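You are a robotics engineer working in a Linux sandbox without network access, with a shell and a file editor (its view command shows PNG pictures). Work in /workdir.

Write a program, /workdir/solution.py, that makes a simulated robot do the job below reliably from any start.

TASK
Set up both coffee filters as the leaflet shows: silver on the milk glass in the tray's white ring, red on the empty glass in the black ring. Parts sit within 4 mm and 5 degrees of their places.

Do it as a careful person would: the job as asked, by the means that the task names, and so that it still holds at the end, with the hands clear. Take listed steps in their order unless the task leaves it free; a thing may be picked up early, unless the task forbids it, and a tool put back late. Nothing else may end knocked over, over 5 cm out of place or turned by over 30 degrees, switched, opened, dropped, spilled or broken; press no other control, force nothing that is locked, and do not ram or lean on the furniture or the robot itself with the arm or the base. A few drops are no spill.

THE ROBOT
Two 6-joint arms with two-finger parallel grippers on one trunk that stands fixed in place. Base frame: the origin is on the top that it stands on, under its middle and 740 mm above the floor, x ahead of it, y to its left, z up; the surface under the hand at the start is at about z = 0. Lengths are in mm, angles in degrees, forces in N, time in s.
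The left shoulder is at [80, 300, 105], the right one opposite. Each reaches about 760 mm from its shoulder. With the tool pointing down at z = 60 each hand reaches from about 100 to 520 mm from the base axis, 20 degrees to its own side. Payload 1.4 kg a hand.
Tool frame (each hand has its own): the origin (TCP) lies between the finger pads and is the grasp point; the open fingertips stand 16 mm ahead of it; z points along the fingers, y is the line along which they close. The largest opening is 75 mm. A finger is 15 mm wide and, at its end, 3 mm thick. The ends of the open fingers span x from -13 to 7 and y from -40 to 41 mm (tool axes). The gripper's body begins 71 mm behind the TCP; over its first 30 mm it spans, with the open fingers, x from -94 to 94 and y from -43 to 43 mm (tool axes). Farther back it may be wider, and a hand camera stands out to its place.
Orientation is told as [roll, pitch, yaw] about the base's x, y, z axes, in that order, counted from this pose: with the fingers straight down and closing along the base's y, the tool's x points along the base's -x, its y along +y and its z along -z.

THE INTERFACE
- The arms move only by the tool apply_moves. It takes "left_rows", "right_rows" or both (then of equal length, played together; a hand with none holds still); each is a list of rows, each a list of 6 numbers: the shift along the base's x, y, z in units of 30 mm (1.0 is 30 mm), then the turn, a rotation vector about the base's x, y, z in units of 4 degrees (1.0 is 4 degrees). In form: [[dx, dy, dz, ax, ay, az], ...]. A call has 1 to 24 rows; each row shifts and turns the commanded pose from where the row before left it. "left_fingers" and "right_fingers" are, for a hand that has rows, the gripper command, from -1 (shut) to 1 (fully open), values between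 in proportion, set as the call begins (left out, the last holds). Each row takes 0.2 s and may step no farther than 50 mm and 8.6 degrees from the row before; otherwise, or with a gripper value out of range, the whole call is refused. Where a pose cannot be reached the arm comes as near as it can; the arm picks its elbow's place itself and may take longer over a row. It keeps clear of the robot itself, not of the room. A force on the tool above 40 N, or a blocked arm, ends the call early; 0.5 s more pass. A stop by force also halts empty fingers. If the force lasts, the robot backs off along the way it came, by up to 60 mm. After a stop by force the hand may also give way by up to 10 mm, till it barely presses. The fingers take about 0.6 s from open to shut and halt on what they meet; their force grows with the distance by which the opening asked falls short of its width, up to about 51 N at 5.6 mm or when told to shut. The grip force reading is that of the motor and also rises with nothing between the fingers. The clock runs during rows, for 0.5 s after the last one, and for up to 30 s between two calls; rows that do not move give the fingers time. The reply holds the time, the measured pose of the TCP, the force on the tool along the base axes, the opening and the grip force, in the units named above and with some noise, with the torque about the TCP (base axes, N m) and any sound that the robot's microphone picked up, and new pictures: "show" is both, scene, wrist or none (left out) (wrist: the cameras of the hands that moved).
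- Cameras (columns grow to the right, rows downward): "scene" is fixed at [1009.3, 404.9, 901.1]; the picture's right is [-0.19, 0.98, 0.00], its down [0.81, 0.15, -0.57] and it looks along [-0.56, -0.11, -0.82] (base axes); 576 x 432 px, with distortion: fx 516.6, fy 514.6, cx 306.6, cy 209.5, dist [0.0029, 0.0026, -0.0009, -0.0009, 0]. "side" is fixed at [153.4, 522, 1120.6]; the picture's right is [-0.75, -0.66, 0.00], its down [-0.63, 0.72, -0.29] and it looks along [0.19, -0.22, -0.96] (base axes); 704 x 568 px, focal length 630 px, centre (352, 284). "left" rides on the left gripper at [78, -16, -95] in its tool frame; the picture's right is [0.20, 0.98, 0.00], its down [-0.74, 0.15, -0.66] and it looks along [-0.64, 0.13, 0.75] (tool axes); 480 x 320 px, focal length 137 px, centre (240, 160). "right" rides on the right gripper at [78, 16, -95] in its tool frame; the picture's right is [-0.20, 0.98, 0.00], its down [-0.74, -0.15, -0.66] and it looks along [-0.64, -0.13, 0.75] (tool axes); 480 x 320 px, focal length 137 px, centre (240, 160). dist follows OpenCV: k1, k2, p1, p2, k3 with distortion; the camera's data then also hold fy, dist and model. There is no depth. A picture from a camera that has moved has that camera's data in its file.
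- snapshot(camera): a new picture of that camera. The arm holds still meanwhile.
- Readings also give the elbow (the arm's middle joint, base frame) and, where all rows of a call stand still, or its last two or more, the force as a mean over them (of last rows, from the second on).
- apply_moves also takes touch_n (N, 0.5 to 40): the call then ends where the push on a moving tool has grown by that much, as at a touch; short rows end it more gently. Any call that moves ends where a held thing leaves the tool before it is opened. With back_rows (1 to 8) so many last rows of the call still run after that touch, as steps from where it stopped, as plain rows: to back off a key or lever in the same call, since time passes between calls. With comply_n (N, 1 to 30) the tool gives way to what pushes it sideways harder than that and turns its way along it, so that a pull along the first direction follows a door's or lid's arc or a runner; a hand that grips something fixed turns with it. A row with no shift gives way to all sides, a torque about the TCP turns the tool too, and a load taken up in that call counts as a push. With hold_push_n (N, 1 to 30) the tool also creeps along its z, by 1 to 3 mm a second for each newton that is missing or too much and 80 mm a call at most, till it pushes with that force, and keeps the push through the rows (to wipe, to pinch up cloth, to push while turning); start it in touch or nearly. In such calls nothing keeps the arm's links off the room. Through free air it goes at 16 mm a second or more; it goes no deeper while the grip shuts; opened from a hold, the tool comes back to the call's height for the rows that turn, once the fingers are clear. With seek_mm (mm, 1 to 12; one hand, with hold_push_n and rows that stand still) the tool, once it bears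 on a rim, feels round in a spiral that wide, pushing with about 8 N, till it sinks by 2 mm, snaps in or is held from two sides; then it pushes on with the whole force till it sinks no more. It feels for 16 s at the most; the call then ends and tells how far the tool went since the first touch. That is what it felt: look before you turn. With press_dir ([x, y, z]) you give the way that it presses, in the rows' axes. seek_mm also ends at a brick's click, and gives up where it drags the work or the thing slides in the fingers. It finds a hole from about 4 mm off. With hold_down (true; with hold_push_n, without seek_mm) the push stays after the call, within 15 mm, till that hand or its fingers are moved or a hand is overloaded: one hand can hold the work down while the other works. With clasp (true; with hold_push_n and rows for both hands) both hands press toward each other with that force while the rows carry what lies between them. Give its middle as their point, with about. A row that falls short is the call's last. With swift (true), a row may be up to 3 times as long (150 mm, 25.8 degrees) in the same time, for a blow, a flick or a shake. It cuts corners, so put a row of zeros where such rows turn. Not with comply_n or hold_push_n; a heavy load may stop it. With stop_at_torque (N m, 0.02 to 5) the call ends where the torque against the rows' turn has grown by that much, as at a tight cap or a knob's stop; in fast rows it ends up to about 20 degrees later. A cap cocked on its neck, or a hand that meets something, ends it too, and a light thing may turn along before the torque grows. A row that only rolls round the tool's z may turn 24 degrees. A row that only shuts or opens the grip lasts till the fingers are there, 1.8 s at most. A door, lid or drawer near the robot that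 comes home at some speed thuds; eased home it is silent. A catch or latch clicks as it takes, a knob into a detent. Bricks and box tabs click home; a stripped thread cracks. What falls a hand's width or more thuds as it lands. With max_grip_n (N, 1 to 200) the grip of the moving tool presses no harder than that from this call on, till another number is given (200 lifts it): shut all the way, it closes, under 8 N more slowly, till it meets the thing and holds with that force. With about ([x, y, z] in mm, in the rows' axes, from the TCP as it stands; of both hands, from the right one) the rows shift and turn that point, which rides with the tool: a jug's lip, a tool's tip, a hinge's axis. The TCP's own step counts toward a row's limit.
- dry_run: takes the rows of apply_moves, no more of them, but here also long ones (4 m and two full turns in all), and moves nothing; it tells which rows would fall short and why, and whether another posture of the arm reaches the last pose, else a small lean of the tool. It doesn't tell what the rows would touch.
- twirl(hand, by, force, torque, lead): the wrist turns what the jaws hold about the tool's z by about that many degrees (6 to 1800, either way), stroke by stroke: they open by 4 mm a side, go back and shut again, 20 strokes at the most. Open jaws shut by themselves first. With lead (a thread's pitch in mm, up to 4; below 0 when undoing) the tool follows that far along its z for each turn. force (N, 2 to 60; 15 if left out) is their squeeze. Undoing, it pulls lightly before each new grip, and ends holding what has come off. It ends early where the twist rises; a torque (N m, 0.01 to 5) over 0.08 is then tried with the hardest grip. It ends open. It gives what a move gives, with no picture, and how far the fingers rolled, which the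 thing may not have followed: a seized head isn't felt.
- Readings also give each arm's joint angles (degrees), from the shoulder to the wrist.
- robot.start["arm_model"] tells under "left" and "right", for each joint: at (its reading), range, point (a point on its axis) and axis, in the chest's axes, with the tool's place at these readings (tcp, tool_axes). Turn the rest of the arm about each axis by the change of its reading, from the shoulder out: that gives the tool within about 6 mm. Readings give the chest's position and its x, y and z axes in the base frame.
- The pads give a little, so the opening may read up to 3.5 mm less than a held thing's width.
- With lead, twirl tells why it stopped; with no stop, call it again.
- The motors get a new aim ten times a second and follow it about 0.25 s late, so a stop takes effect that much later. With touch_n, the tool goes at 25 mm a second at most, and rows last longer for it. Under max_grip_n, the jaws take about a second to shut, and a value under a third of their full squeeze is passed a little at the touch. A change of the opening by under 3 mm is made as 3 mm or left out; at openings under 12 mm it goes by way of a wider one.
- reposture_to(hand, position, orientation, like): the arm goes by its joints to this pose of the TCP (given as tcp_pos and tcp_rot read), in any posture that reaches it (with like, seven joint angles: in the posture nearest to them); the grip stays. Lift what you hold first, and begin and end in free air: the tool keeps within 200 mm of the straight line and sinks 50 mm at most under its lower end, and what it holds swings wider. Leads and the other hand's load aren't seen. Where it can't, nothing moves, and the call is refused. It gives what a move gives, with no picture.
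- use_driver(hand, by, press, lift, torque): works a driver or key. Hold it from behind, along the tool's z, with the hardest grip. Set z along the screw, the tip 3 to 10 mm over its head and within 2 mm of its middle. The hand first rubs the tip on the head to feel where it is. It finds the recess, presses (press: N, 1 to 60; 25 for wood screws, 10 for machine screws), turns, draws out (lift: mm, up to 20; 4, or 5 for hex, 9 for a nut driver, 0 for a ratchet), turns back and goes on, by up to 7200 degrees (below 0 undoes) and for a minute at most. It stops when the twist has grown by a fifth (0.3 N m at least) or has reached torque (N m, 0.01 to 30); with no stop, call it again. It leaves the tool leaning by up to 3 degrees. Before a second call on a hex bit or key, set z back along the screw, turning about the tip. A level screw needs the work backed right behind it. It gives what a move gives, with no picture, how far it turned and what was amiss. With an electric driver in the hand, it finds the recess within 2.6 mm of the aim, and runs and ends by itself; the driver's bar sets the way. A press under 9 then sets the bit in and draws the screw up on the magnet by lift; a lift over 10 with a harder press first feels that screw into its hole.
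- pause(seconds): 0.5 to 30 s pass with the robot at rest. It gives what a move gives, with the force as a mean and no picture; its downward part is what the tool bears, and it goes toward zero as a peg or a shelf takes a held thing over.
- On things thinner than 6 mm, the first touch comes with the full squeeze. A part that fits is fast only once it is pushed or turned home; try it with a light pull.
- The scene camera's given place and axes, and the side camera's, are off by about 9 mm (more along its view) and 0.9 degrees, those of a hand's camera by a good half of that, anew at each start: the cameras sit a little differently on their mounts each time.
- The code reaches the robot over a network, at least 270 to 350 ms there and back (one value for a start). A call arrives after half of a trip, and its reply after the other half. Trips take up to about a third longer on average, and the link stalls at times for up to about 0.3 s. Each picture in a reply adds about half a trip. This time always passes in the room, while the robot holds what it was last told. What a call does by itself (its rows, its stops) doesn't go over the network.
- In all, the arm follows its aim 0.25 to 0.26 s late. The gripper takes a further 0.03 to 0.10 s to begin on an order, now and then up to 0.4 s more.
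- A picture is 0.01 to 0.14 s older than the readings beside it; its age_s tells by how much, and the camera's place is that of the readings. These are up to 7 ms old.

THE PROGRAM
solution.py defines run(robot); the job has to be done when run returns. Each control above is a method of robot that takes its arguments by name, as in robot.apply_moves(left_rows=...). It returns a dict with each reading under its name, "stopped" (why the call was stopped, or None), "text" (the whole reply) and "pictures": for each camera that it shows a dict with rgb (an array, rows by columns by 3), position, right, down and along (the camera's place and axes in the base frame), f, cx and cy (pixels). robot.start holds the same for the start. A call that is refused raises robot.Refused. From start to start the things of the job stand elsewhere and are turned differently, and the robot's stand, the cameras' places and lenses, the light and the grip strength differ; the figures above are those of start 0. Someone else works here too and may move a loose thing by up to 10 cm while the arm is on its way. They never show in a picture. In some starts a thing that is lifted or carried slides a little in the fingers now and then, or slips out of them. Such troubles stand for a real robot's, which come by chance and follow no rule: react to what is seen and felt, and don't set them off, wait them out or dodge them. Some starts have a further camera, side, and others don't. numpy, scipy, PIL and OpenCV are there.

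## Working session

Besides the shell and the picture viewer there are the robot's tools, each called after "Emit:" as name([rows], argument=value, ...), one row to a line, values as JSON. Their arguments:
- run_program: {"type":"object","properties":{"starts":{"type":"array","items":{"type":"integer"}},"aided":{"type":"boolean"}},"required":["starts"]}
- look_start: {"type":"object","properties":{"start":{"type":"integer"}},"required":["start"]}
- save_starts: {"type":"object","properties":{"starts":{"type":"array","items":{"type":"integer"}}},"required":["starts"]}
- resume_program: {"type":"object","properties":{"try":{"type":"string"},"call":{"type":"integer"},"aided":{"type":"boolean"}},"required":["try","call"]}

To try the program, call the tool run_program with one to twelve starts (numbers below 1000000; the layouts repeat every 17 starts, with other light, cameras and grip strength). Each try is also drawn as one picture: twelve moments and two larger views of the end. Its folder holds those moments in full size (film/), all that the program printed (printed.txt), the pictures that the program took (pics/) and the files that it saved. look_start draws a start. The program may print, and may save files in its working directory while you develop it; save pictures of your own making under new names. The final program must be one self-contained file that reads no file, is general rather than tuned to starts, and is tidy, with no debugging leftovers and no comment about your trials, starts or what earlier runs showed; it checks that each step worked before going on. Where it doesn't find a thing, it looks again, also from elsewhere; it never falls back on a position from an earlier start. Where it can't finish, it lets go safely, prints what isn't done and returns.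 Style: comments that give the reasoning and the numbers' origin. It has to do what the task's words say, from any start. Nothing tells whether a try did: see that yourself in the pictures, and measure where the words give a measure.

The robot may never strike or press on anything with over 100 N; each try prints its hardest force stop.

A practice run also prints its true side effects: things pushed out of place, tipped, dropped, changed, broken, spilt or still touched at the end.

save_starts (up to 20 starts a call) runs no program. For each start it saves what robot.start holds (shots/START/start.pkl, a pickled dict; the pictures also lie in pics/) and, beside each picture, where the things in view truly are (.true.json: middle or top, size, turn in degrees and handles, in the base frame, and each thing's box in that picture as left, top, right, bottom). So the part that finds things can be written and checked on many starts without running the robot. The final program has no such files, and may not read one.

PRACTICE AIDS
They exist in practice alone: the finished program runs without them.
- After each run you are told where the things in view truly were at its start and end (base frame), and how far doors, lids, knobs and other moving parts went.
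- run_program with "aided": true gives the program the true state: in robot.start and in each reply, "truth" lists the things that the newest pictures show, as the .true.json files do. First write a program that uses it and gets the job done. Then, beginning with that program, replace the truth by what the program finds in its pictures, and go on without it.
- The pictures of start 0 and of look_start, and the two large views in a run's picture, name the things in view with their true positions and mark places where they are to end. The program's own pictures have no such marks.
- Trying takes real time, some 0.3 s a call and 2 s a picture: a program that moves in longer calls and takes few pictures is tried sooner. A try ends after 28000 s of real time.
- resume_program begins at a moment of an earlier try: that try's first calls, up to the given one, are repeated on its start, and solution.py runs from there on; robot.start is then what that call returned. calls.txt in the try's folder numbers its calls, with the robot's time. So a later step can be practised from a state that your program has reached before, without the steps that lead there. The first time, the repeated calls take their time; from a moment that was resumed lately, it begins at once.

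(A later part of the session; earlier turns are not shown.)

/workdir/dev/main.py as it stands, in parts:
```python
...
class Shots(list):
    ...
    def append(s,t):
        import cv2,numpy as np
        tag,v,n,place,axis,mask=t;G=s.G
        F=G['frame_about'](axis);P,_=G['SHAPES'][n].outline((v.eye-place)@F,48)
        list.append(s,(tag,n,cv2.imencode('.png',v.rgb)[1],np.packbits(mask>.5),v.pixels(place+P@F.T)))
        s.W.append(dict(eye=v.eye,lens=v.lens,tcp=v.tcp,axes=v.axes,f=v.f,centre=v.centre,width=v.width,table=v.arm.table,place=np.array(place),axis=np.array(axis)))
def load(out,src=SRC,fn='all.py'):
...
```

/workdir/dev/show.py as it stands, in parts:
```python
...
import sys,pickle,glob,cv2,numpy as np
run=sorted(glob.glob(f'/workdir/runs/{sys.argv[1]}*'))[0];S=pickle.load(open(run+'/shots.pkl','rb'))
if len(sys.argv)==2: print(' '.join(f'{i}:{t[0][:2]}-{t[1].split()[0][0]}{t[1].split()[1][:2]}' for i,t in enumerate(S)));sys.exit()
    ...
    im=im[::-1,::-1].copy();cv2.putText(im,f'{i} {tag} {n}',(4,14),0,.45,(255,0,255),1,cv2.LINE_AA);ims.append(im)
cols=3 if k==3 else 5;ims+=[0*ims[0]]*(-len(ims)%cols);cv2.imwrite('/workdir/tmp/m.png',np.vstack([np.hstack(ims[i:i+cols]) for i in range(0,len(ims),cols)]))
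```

Emit:
run_program(starts=[1003,1004,1005,1006,1007,1008])

```text
start 1003: the program ran to its end; ended at 1398 s after 498 calls; force stops 0; side effects: none; picture: runs/021_start1003/film.png
truly, at the start (base frame, mm): coffee tray middle [333.0, 409.0, 10.0], turned -166.0 degrees; milk glass middle [381.0, 131.0, 41.0], turned -18.0 degrees; silver filter saucer middle [597.0, 241.0, 9.0], turned 48.0 degrees; silver filter chamber middle [450.0, 263.0, 26.0], turned 176.0 degrees; silver filter tamper middle [235.0, -14.0, 19.0], turned -128.0 degrees; silver filter lid middle [636.0, 494.0, 16.0], turned 109.0 degrees; empty glass middle [637.0, 346.0, 41.0], turned 51.0 degrees; red filter saucer middle [152.0, 100.0, 9.0], turned -60.0 degrees; red filter chamber middle [291.0, 75.0, 26.0], turned 126.0 degrees; red filter tamper middle [722.0, 392.0, 19.0], turned 172.0 degrees; red filter lid middle [401.0, 27.0, 16.0], turned -125.0 degrees; leaflet middle [603.0, 7.0, 133.0], turned -132.0 degrees
truly, at the end (base frame, mm): coffee tray middle [333.0, 409.0, 10.0], turned -166.0 degrees; milk glass middle [393.0, 424.0, 50.0], turned 29.0 degrees; silver filter saucer middle [393.0, 425.0, 93.0], turned 65.0 degrees; silver filter chamber middle [393.0, 425.0, 119.0], turned -159.0 degrees; silver filter tamper middle [392.0, 424.0, 128.0], turned -29.0 degrees; silver filter lid middle [394.0, 424.0, 154.0], turned 90.0 degrees; empty glass middle [273.0, 394.0, 50.0], turned 101.0 degrees; red filter saucer middle [273.0, 394.0, 93.0], turned 26.0 degrees; red filter chamber middle [274.0, 394.0, 119.0], turned -167.0 degrees; red filter tamper middle [274.0, 394.0, 128.0], turned -151.0 degrees; red filter lid middle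 [274.0, 395.0, 154.0], turned -63.0 degrees
Both filters are set up.

start 1004: the program ran to its end; ended at 1294 s after 456 calls; force stops 0; side effects: none; picture: runs/021_start1004/film.png
truly, at the start (base frame, mm): coffee tray middle [371.0, 283.0, 10.0], turned -142.0 degrees; milk glass middle [366.0, 76.0, 41.0], turned 72.0 degrees; silver filter saucer middle [480.0, 549.0, 9.0], turned -109.0 degrees; silver filter chamber middle [557.0, 413.0, 26.0], turned -88.0 degrees; silver filter tamper middle [140.0, 98.0, 19.0], turned -35.0 degrees; silver filter lid middle [655.0, 495.0, 16.0], turned 26.0 degrees; empty glass middle [623.0, 265.0, 41.0], turned 42.0 degrees; red filter saucer middle [496.0, 139.0, 9.0], turned -136.0 degrees; red filter chamber middle [292.0, -83.0, 26.0], turned 42.0 degrees; red filter tamper middle [806.0, 336.0, 19.0], turned -79.0 degrees; red filter lid middle [131.0, -47.0, 16.0], turned -16.0 degrees; leaflet middle [552.0, -86.0, 133.0], turned -127.0 degrees
truly, at the end (base frame, mm): coffee tray middle [371.0, 283.0, 10.0], turned -142.0 degrees; milk glass middle [420.0, 322.0, 50.0], turned 112.0 degrees; silver filter saucer middle [420.0, 321.0, 93.0], turned -136.0 degrees; silver filter chamber middle [420.0, 321.0, 119.0], turned -67.0 degrees; silver filter tamper middle [419.0, 320.0, 128.0], turned 10.0 degrees; silver filter lid middle [420.0, 321.0, 154.0], turned 32.0 degrees; empty glass middle [322.0, 245.0, 50.0], turned 34.0 degrees; red filter saucer middle [322.0, 245.0, 93.0], turned -128.0 degrees; red filter chamber middle [322.0, 245.0, 119.0], turned 80.0 degrees; red filter tamper middle [323.0, 246.0, 128.0], turned -123.0 degrees; red filter lid middle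 [322.0, 245.0, 154.0], turned 42.0 degrees; leaflet middle [552.0, -86.0, 133.0], turned -127.0 degrees
Both filters are set up.

start 1005: the program ran to its end; ended at 2170 s after 581 calls; force stops 0; side effects: none; picture: runs/021_start1005/film.png
truly, at the start (base frame, mm): coffee tray middle [357.0, -155.0, 10.0], turned -34.0 degrees; milk glass middle [555.0, -287.0, 41.0], turned -87.0 degrees; silver filter saucer middle [334.0, 124.0, 9.0], turned -110.0 degrees; silver filter chamber middle [418.0, 39.0, 26.0], turned 21.0 degrees; silver filter tamper middle [805.0, -272.0, 19.0], turned 167.0 degrees; silver filter lid middle [135.0, -152.0, 16.0], turned 78.0 degrees; empty glass middle [65.0, 78.0, 41.0], turned -46.0 degrees; red filter saucer middle [403.0, -420.0, 9.0], turned -171.0 degrees; red filter chamber middle [641.0, -420.0, 26.0], turned 131.0 degrees; red filter tamper middle [220.0, 50.0, 19.0], turned 77.0 degrees; red filter lid middle [503.0, -517.0, 16.0], turned -40.0 degrees; leaflet middle [682.0, 18.0, 133.0], turned -47.0 degrees
truly, at the end (base frame, mm): coffee tray middle [357.0, -155.0, 10.0], turned -34.0 degrees; milk glass middle [565.0, -206.0, 27.0], turned -14.0 degrees; silver filter saucer middle [334.0, 124.0, 9.0], turned -110.0 degrees; silver filter chamber middle [418.0, 39.0, 26.0], turned 21.0 degrees; silver filter tamper middle [414.0, -619.0, 19.0], turned 151.0 degrees; silver filter lid middle [135.0, -152.0, 16.0], turned 78.0 degrees; empty glass middle [65.0, 78.0, 41.0], turned -46.0 degrees; red filter saucer middle [403.0, -420.0, 9.0], turned -171.0 degrees; red filter chamber middle [641.0, -420.0, 26.0], turned 131.0 degrees; red filter tamper middle [220.0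, 50.0, 19.0], turned 77.0 degrees; red filter lid middle [503.0, -517.0, 16.0], turned -40.0 degrees
Setback: stopped in row 6 (right hand): the held thing left the tool; the commanded pose is now the measured one.
Setback: the milk glass does not show anywhere on the table.
Setback: the milk glass does not show in the white ring.
Setback: the milk glass does not show anywhere on the table.
Setback: the milk glass is not where it was.
Setback: the milk glass does not show in the white ring.
Setback: the milk glass does not show anywhere on the table.
Setback: the milk glass does not show in the white ring.
Setback: the milk glass does not show anywhere on the table.
Setback: the milk glass does not show in the white ring.
Setback: the milk glass does not show anywhere on the table.
Not in place: milk glass, empty glass, silver saucer, red saucer, silver chamber, red chamber, silver tamper, red tamper, silver lid, red lid.

start 1006: the program ran to its end; ended at 1384 s after 464 calls; force stops 0; side effects: none; picture: runs/021_start1006/film.png
truly, at the start (base frame, mm): coffee tray middle [322.0, -267.0, 10.0], turned 146.0 degrees; milk glass middle [125.0, -496.0, 41.0], turned 87.0 degrees; silver filter saucer middle [568.0, 124.0, 9.0], turned 9.0 degrees; silver filter chamber middle [310.0, -33.0, 26.0], turned 74.0 degrees; silver filter tamper middle [526.0, -578.0, 19.0], turned 48.0 degrees; silver filter lid middle [315.0, 134.0, 16.0], turned 10.0 degrees; empty glass middle [133.0, 41.0, 41.0], turned -13.0 degrees; red filter saucer middle [263.0, -512.0, 9.0], turned -103.0 degrees; red filter chamber middle [377.0, -465.0, 26.0], turned 18.0 degrees; red filter tamper middle [187.0, -52.0, 19.0], turned -58.0 degrees; red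 filter lid middle [233.0, -704.0, 16.0], turned -153.0 degrees
truly, at the end (base frame, mm): coffee tray middle [322.0, -267.0, 10.0], turned 146.0 degrees; milk glass middle [373.0, -302.0, 50.0], turned 179.0 degrees; silver filter saucer middle [373.0, -301.0, 93.0], turned 9.0 degrees; silver filter chamber middle [372.0, -302.0, 119.0], turned 25.0 degrees; silver filter tamper middle [371.0, -302.0, 128.0], turned 91.0 degrees; silver filter lid middle [372.0, -302.0, 154.0], turned -52.0 degrees; empty glass middle [270.0, -232.0, 50.0], turned -44.0 degrees; red filter saucer middle [270.0, -232.0, 93.0], turned -18.0 degrees; red filter chamber middle [270.0, -233.0, 119.0], turned 93.0 degrees; red filter tamper middle [270.0, -234.0, 128.0], turned -114.0 degrees; red filter lid middle [270.0, -232.0, 154.0], turned -56.0 degrees
Both filters are set up.

start 1007: the program ran to its end; ended at 1364 s after 482 calls; force stops 0; side effects: none; picture: runs/021_start1007/film.png
truly, at the start (base frame, mm): coffee tray middle [318.0, -281.0, 10.0], turned -160.0 degrees; milk glass middle [730.0, -606.0, 41.0], turned 129.0 degrees; silver filter saucer middle [174.0, 131.0, 9.0], turned 156.0 degrees; silver filter chamber middle [370.0, -54.0, 26.0], turned 135.0 degrees; silver filter tamper middle [443.0, -431.0, 19.0], turned 131.0 degrees; silver filter lid middle [46.0, -114.0, 16.0], turned 98.0 degrees; empty glass middle [233.0, -110.0, 41.0], turned -60.0 degrees; red filter saucer middle [478.0, -576.0, 9.0], turned -37.0 degrees; red filter chamber middle [586.0, -452.0, 26.0], turned 10.0 degrees; red filter tamper middle [302.0, 59.0, 19.0], turned 100.0 degrees; red filter lid middle [773.0, -368.0, 16.0], turned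 16.0 degrees; leaflet middle [564.0, 37.0, 133.0], turned -51.0 degrees
truly, at the end (base frame, mm): coffee tray middle [318.0, -281.0, 10.0], turned -160.0 degrees; milk glass middle [377.0, -260.0, 50.0], turned -172.0 degrees; silver filter saucer middle [377.0, -260.0, 93.0], turned 88.0 degrees; silver filter chamber middle [376.0, -260.0, 119.0], turned 105.0 degrees; silver filter tamper middle [375.0, -259.0, 128.0], turned 127.0 degrees; silver filter lid middle [375.0, -260.0, 154.0], turned 69.0 degrees; empty glass middle [259.0, -302.0, 50.0], turned -107.0 degrees; red filter saucer middle [260.0, -302.0, 93.0], turned -16.0 degrees; red filter chamber middle [260.0, -302.0, 119.0], turned 16.0 degrees; red filter tamper middle [260.0, -301.0, 128.0], turned 44.0 degrees; red filter lid middle [260.0, -302.0, 154.0], turned 43.0 degrees; leaflet middle [564.0, 37.0, 133.0], turned -51.0 degrees
Both filters are set up.

start 1008: the program ran to its end; ended at 1357 s after 454 calls; force stops 0; side effects: none; picture: runs/021_start1008/film.png
truly, at the start (base frame, mm): coffee tray middle [309.0, -215.0, 10.0], turned -118.0 degrees; milk glass middle [518.0, -235.0, 41.0], turned 79.0 degrees; silver filter saucer middle [234.0, -6.0, 9.0], turned -138.0 degrees; silver filter chamber middle [135.0, 27.0, 26.0], turned 47.0 degrees; silver filter tamper middle [445.0, -370.0, 19.0], turned 150.0 degrees; silver filter lid middle [71.0, 110.0, 16.0], turned 157.0 degrees; empty glass middle [145.0, -99.0, 41.0], turned -177.0 degrees; red filter saucer middle [418.0, -547.0, 9.0], turned -106.0 degrees; red filter chamber middle [760.0, -339.0, 26.0], turned 178.0 degrees; red filter tamper middle [263.0, 176.0, 19.0],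 turned -64.0 degrees; red filter lid middle [630.0, -381.0, 16.0], turned 104.0 degrees; leaflet middle [584.0, -27.0, 133.0], turned -35.0 degrees
truly, at the end (base frame, mm): coffee tray middle [309.0, -215.0, 10.0], turned -118.0 degrees; milk glass middle [339.0, -160.0, 50.0], turned 98.0 degrees; silver filter saucer middle [339.0, -160.0, 93.0], turned -141.0 degrees; silver filter chamber middle [339.0, -161.0, 119.0], turned 16.0 degrees; silver filter tamper middle [340.0, -160.0, 128.0], turned 168.0 degrees; silver filter lid middle [338.0, -161.0, 154.0], turned 64.0 degrees; empty glass middle [280.0, -270.0, 50.0], turned 121.0 degrees; red filter saucer middle [280.0, -270.0, 93.0], turned -72.0 degrees; red filter chamber middle [280.0, -270.0, 119.0], turned -141.0 degrees; red filter tamper middle [280.0, -269.0, 128.0], turned -168.0 degrees; red filter lid middle [280.0, -270.0, 154.0], turned 110.0 degrees
Both filters are set up.
```

```bash
cd /workdir; cp solution.py tmp/safe_021.py; cp -r src tmp/src_021; ls runs/021_start1005/pics | grep png | sed -n 38,75p | tr '\n' ' '; sed -n 100,135p runs/021_start1005/calls.txt | cut -d' ' -f1,2 | tr '\n' ';'
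```

```text
086_right.png 088_right.png 093_right.png 095_right.png 099_right.png 100_right.png 108_right.png 110_right.png 111_right.png 114_right.png 117_right.png 120_right.png 123_right.png 125_right.png 130_right.png 131_right.png 132_right.png 134_right.png 140_left.png 142_left.png 145_left.png 148_left.png 155_right.png 157_right.png 159_right.png 161_right.png 163_right.png 165_right.png 167_right.png 172_right.png 174_right.png 176_right.png 179_right.png 180_right.png 188_left.png 191_left.png 193_left.png 197_left.png 100 391.2;101 396.1;102 400.8;103 404.4;104 405.5;105 410.8;106 415.5;107 416.6;108 420.3;109 424.9;110 429.8;111 434.5;112 439.8;113 444.1;114 447.4;115 450.1;116 451.2;117 453.8;118 459.2;119 462.2;120 463.4;121 467.5;122 471.3;123 475.8;124 480.3;125 485.2;126 488.1;127 489.2;128 494.7;129 500.0;130 504.3;131 508.2;132 512.1;133 516.0;134 519.9;135 523.8;
```

View /workdir/runs/021_start1005/film.png

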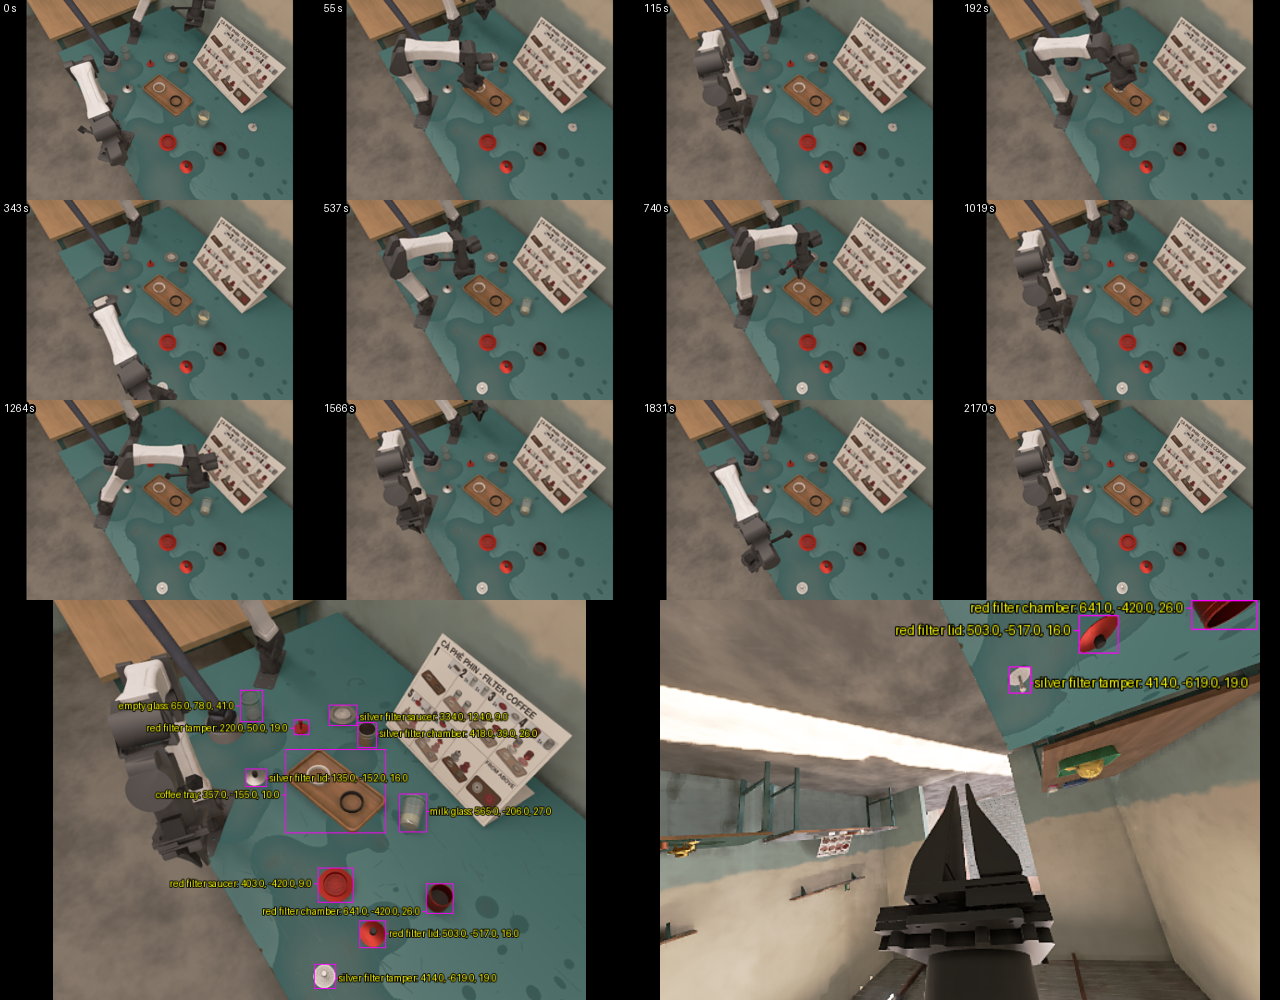

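```bash
cd /workdir; cat > dev/pics.py <<'EOF'
"""python3 dev/pics.py RUN n n n ... : sheet of the program's pictures (turned upright)"""
import sys,glob,cv2,json,numpy as np
d=sorted(glob.glob(f'/workdir/runs/{sys.argv[1]}*'))[0];ims=[]
for n in sys.argv[2:]:
    f=glob.glob(f'{d}/pics/{int(n):03d}_*.png')[0];im=cv2.imread(f)[::-1,::-1].copy();j=json.load(open(f[:-4]+'.json'))
    cv2.putText(im,f'{n} {np.round(j["position"])}',(4,14),0,.5,(255,0,255),1,cv2.LINE_AA);ims.append(im)
ims+=[0*ims[0]]*(-len(ims)%3);cv2.imwrite('/workdir/tmp/m.png',np.vstack([np.hstack(ims[i:i+3]) for i in range(0,len(ims),3)]))
EOF
python3 dev/pics.py 021_start1005 108 110 111 114 117 120; sed -n 84,101p runs/021_start1005/calls.txt | cut -d' ' -f1,2 | tr '\n' ';'; ls runs/021_start1005/pics | grep png | sed -n 30,38p | tr '\n' ' '
```

```text
84 350.7;85 356.5;86 360.6;87 362.6;88 365.7;89 366.7;90 368.9;91 371.0;92 372.9;93 375.2;94 377.7;95 379.6;96 381.9;97 383.7;98 384.8;99 387.7;100 391.2;101 396.1;068_right.png 069_right.png 072_right.png 073_right.png 074_right.png 077_right.png 080_right.png 081_right.png 086_right.png 
```

View /workdir/tmp/m.png

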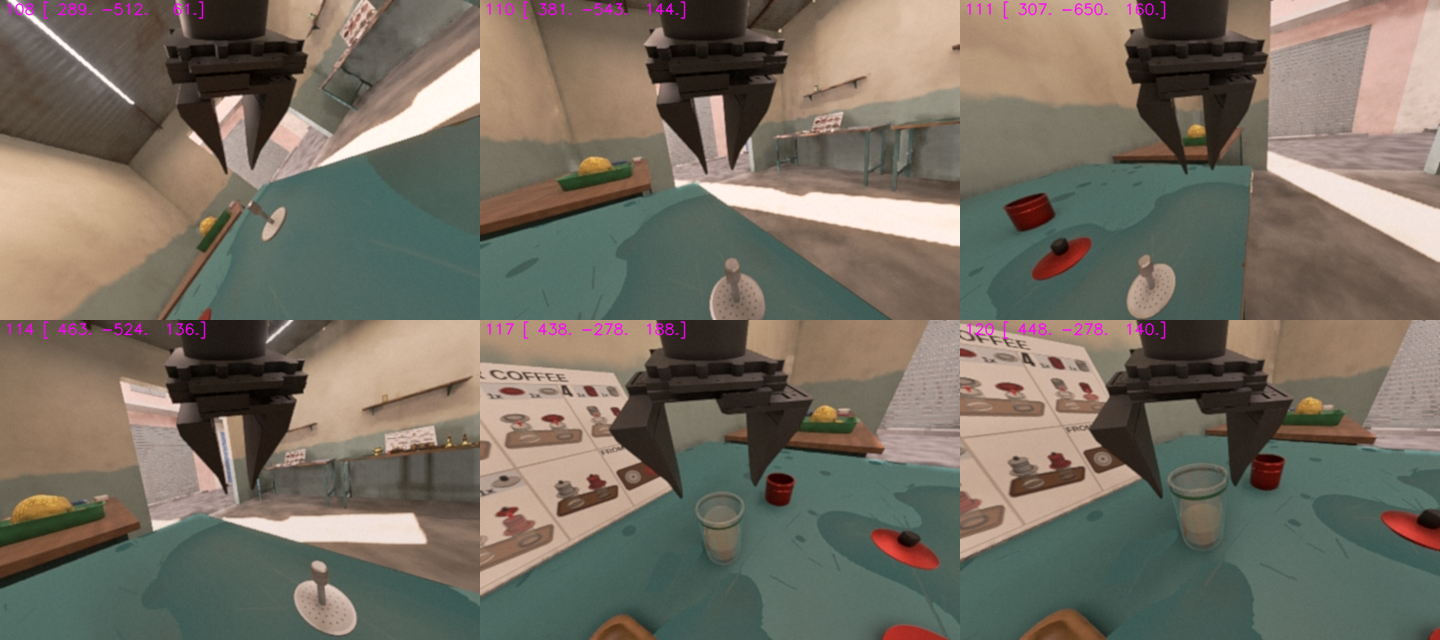

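```bash
cd /workdir; python3 dev/pics.py 021_start1005 123 125 130 131 132 134; cat runs/021_start1005/pics/130_right.json
```

```text
{"position": [429.5, -277.4, 222.1], "right": [0.1203, 0.9901, 0.073], "down": [0.3641, -0.1124, 0.9246], "along": [0.9236, -0.0846, -0.3739], "f": 137.2, "cx": 240.0, "cy": 160.0, "age_s": 0.044}
```

View /workdir/tmp/m.png

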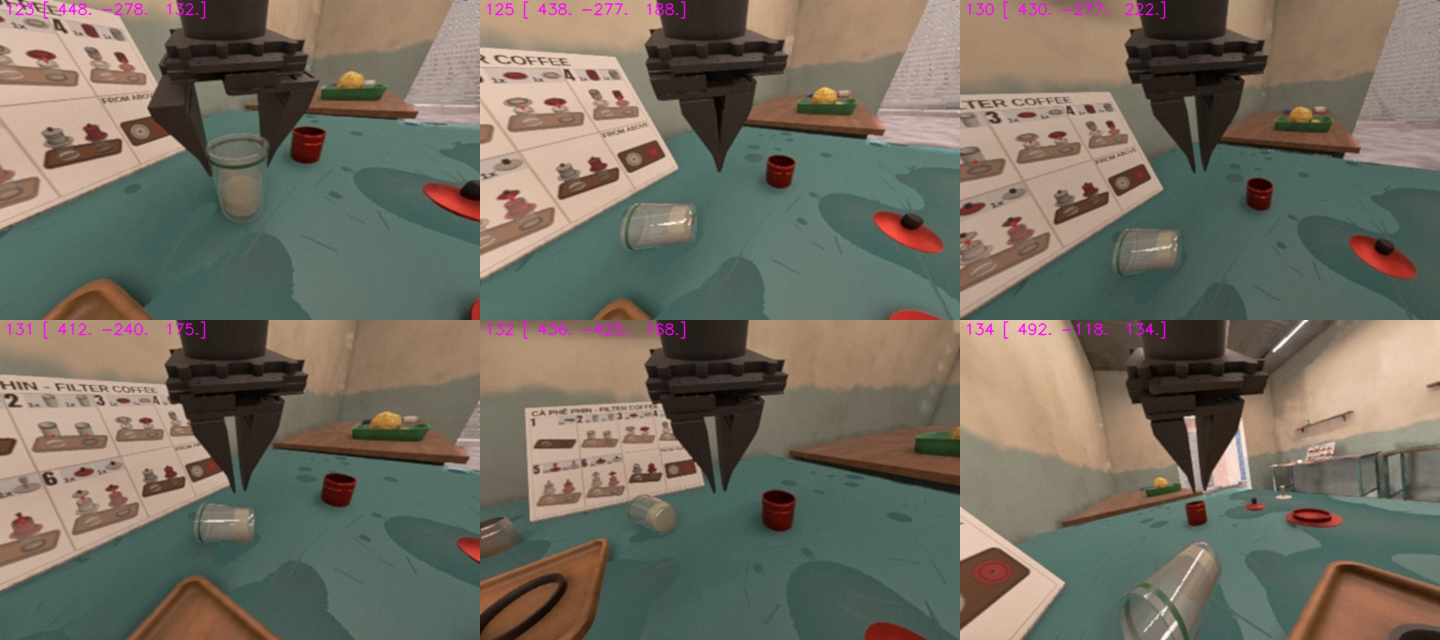

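```bash
cd /workdir; grep -H "^  track" runs/01[2-9]*/out.txt | tr -s ' ' | sed 's/runs.//; s/.out.txt://' | grep -v -- "-> 0$" | cut -c1-150; ls -d runs/01[2-9]* runs/02* | wc -l
```

```text
013_start0 track milk glass w 55.6 [-0.6 0.58 -1.38] lean [ 0.21 -1.07 -0.05] 0.53 0.66 -> [ 0.14 -0.26 0.72]
013_start0 track silver tamper w 10.8 [-0.03 0.17 -5.63] lean [-3.43 3.49 0.6 ] 0.94 0.75 -> [-1.16 -0.41 -0.45]
013_start0 track silver tamper w 10.8 [-0.5 -0.43 -2.5 ] lean [-0.35 -4.84 0.41] 0.76 0.75 -> [ 1.08 0.53 -1.09]
013_start0 track red tamper w 10.8 [ 0.4 0.59 -2.68] lean [ 2.14 3.35 -0.41] 0.82 0.74 -> [-0.04 0.05 0.07]
013_start0 track silver lid w 13.6 [-0.15 6.99 1.06] lean [-0.11 16.81 0.09] 0.78 0.68 -> [-1.16 -0.59 7.29]
013_start15 track red saucer w 57.1 [0.24 0.52 0.44] lean [ 0.42 0.19 -0.07] 0.77 0.76 -> [0.1 0.08 0.76]
013_start15 track red chamber w 50.3 [-0.35 -0.14 -0.74] lean [ 0.32 0.54 -0.06] 0.77 0.69 -> [-0.06 -0.07 -0.31]
013_start15 track red lid w 13.6 [ 0.04 -0.33 -1.23] lean [-0.11 -3.83 0.07] 0.93 0.7 -> [ 0. 0.02 -0.5 ]
016_start3 track red chamber w 50.7 [-0.6 -9.7 8.38] lean [ 1.37 1.88 -0.24] 0.93 0.77 -> [ -0.02 -0.25 -12.5 ]
016_start5 track empty glass w 54.9 [0.54 2.2 2.84] lean [-0.37 -0.01 0.07] 0.87 0.6 -> [0.81 0.19 2.44]
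016_start5 track silver chamber w 50.2 [-0.31 -9.75 8.21] lean [-1.9 -3.1 0.33] 0.75 0.75 -> [ 0.21 0.18 -12.78]
019_start27 track milk glass w 56.6 [ -0.37 -10.61 10.59] lean [ 0.6 0.2 -0.28] 0.77 0.76 -> [ 3.83 -0.35 -13.13]
019_start27 track milk glass w 56.2 [1.02 3.84 3.56] lean [ 0.41 -2.88 -0.2 ] 0.67 0.75 -> [2.32 0.63 3.64]
33
```

```bash
cd /workdir && ls && wc -l src/*.py solution.py && cmp solution.py tmp/safe_021.py && ls runs | tail -20
```

```text
dev
pics
runs
shots
solution.py
src
start0
tmp
   228 src/a_kin.py
   360 src/b_see.py
   144 src/c_map.py
   185 src/d_room.py
   105 src/e_move.py
   209 src/f_plan.py
   554 src/g_job.py
  1742 solution.py
  3527 total
016_start3
016_start5
017_start23
018_start10
018_start11
018_start12
018_start13
018_start16
019_start14
019_start16
019_start18
019_start21
019_start27
019_start8
021_start1003
021_start1004
021_start1005
021_start1006
021_start1007
021_start1008
```

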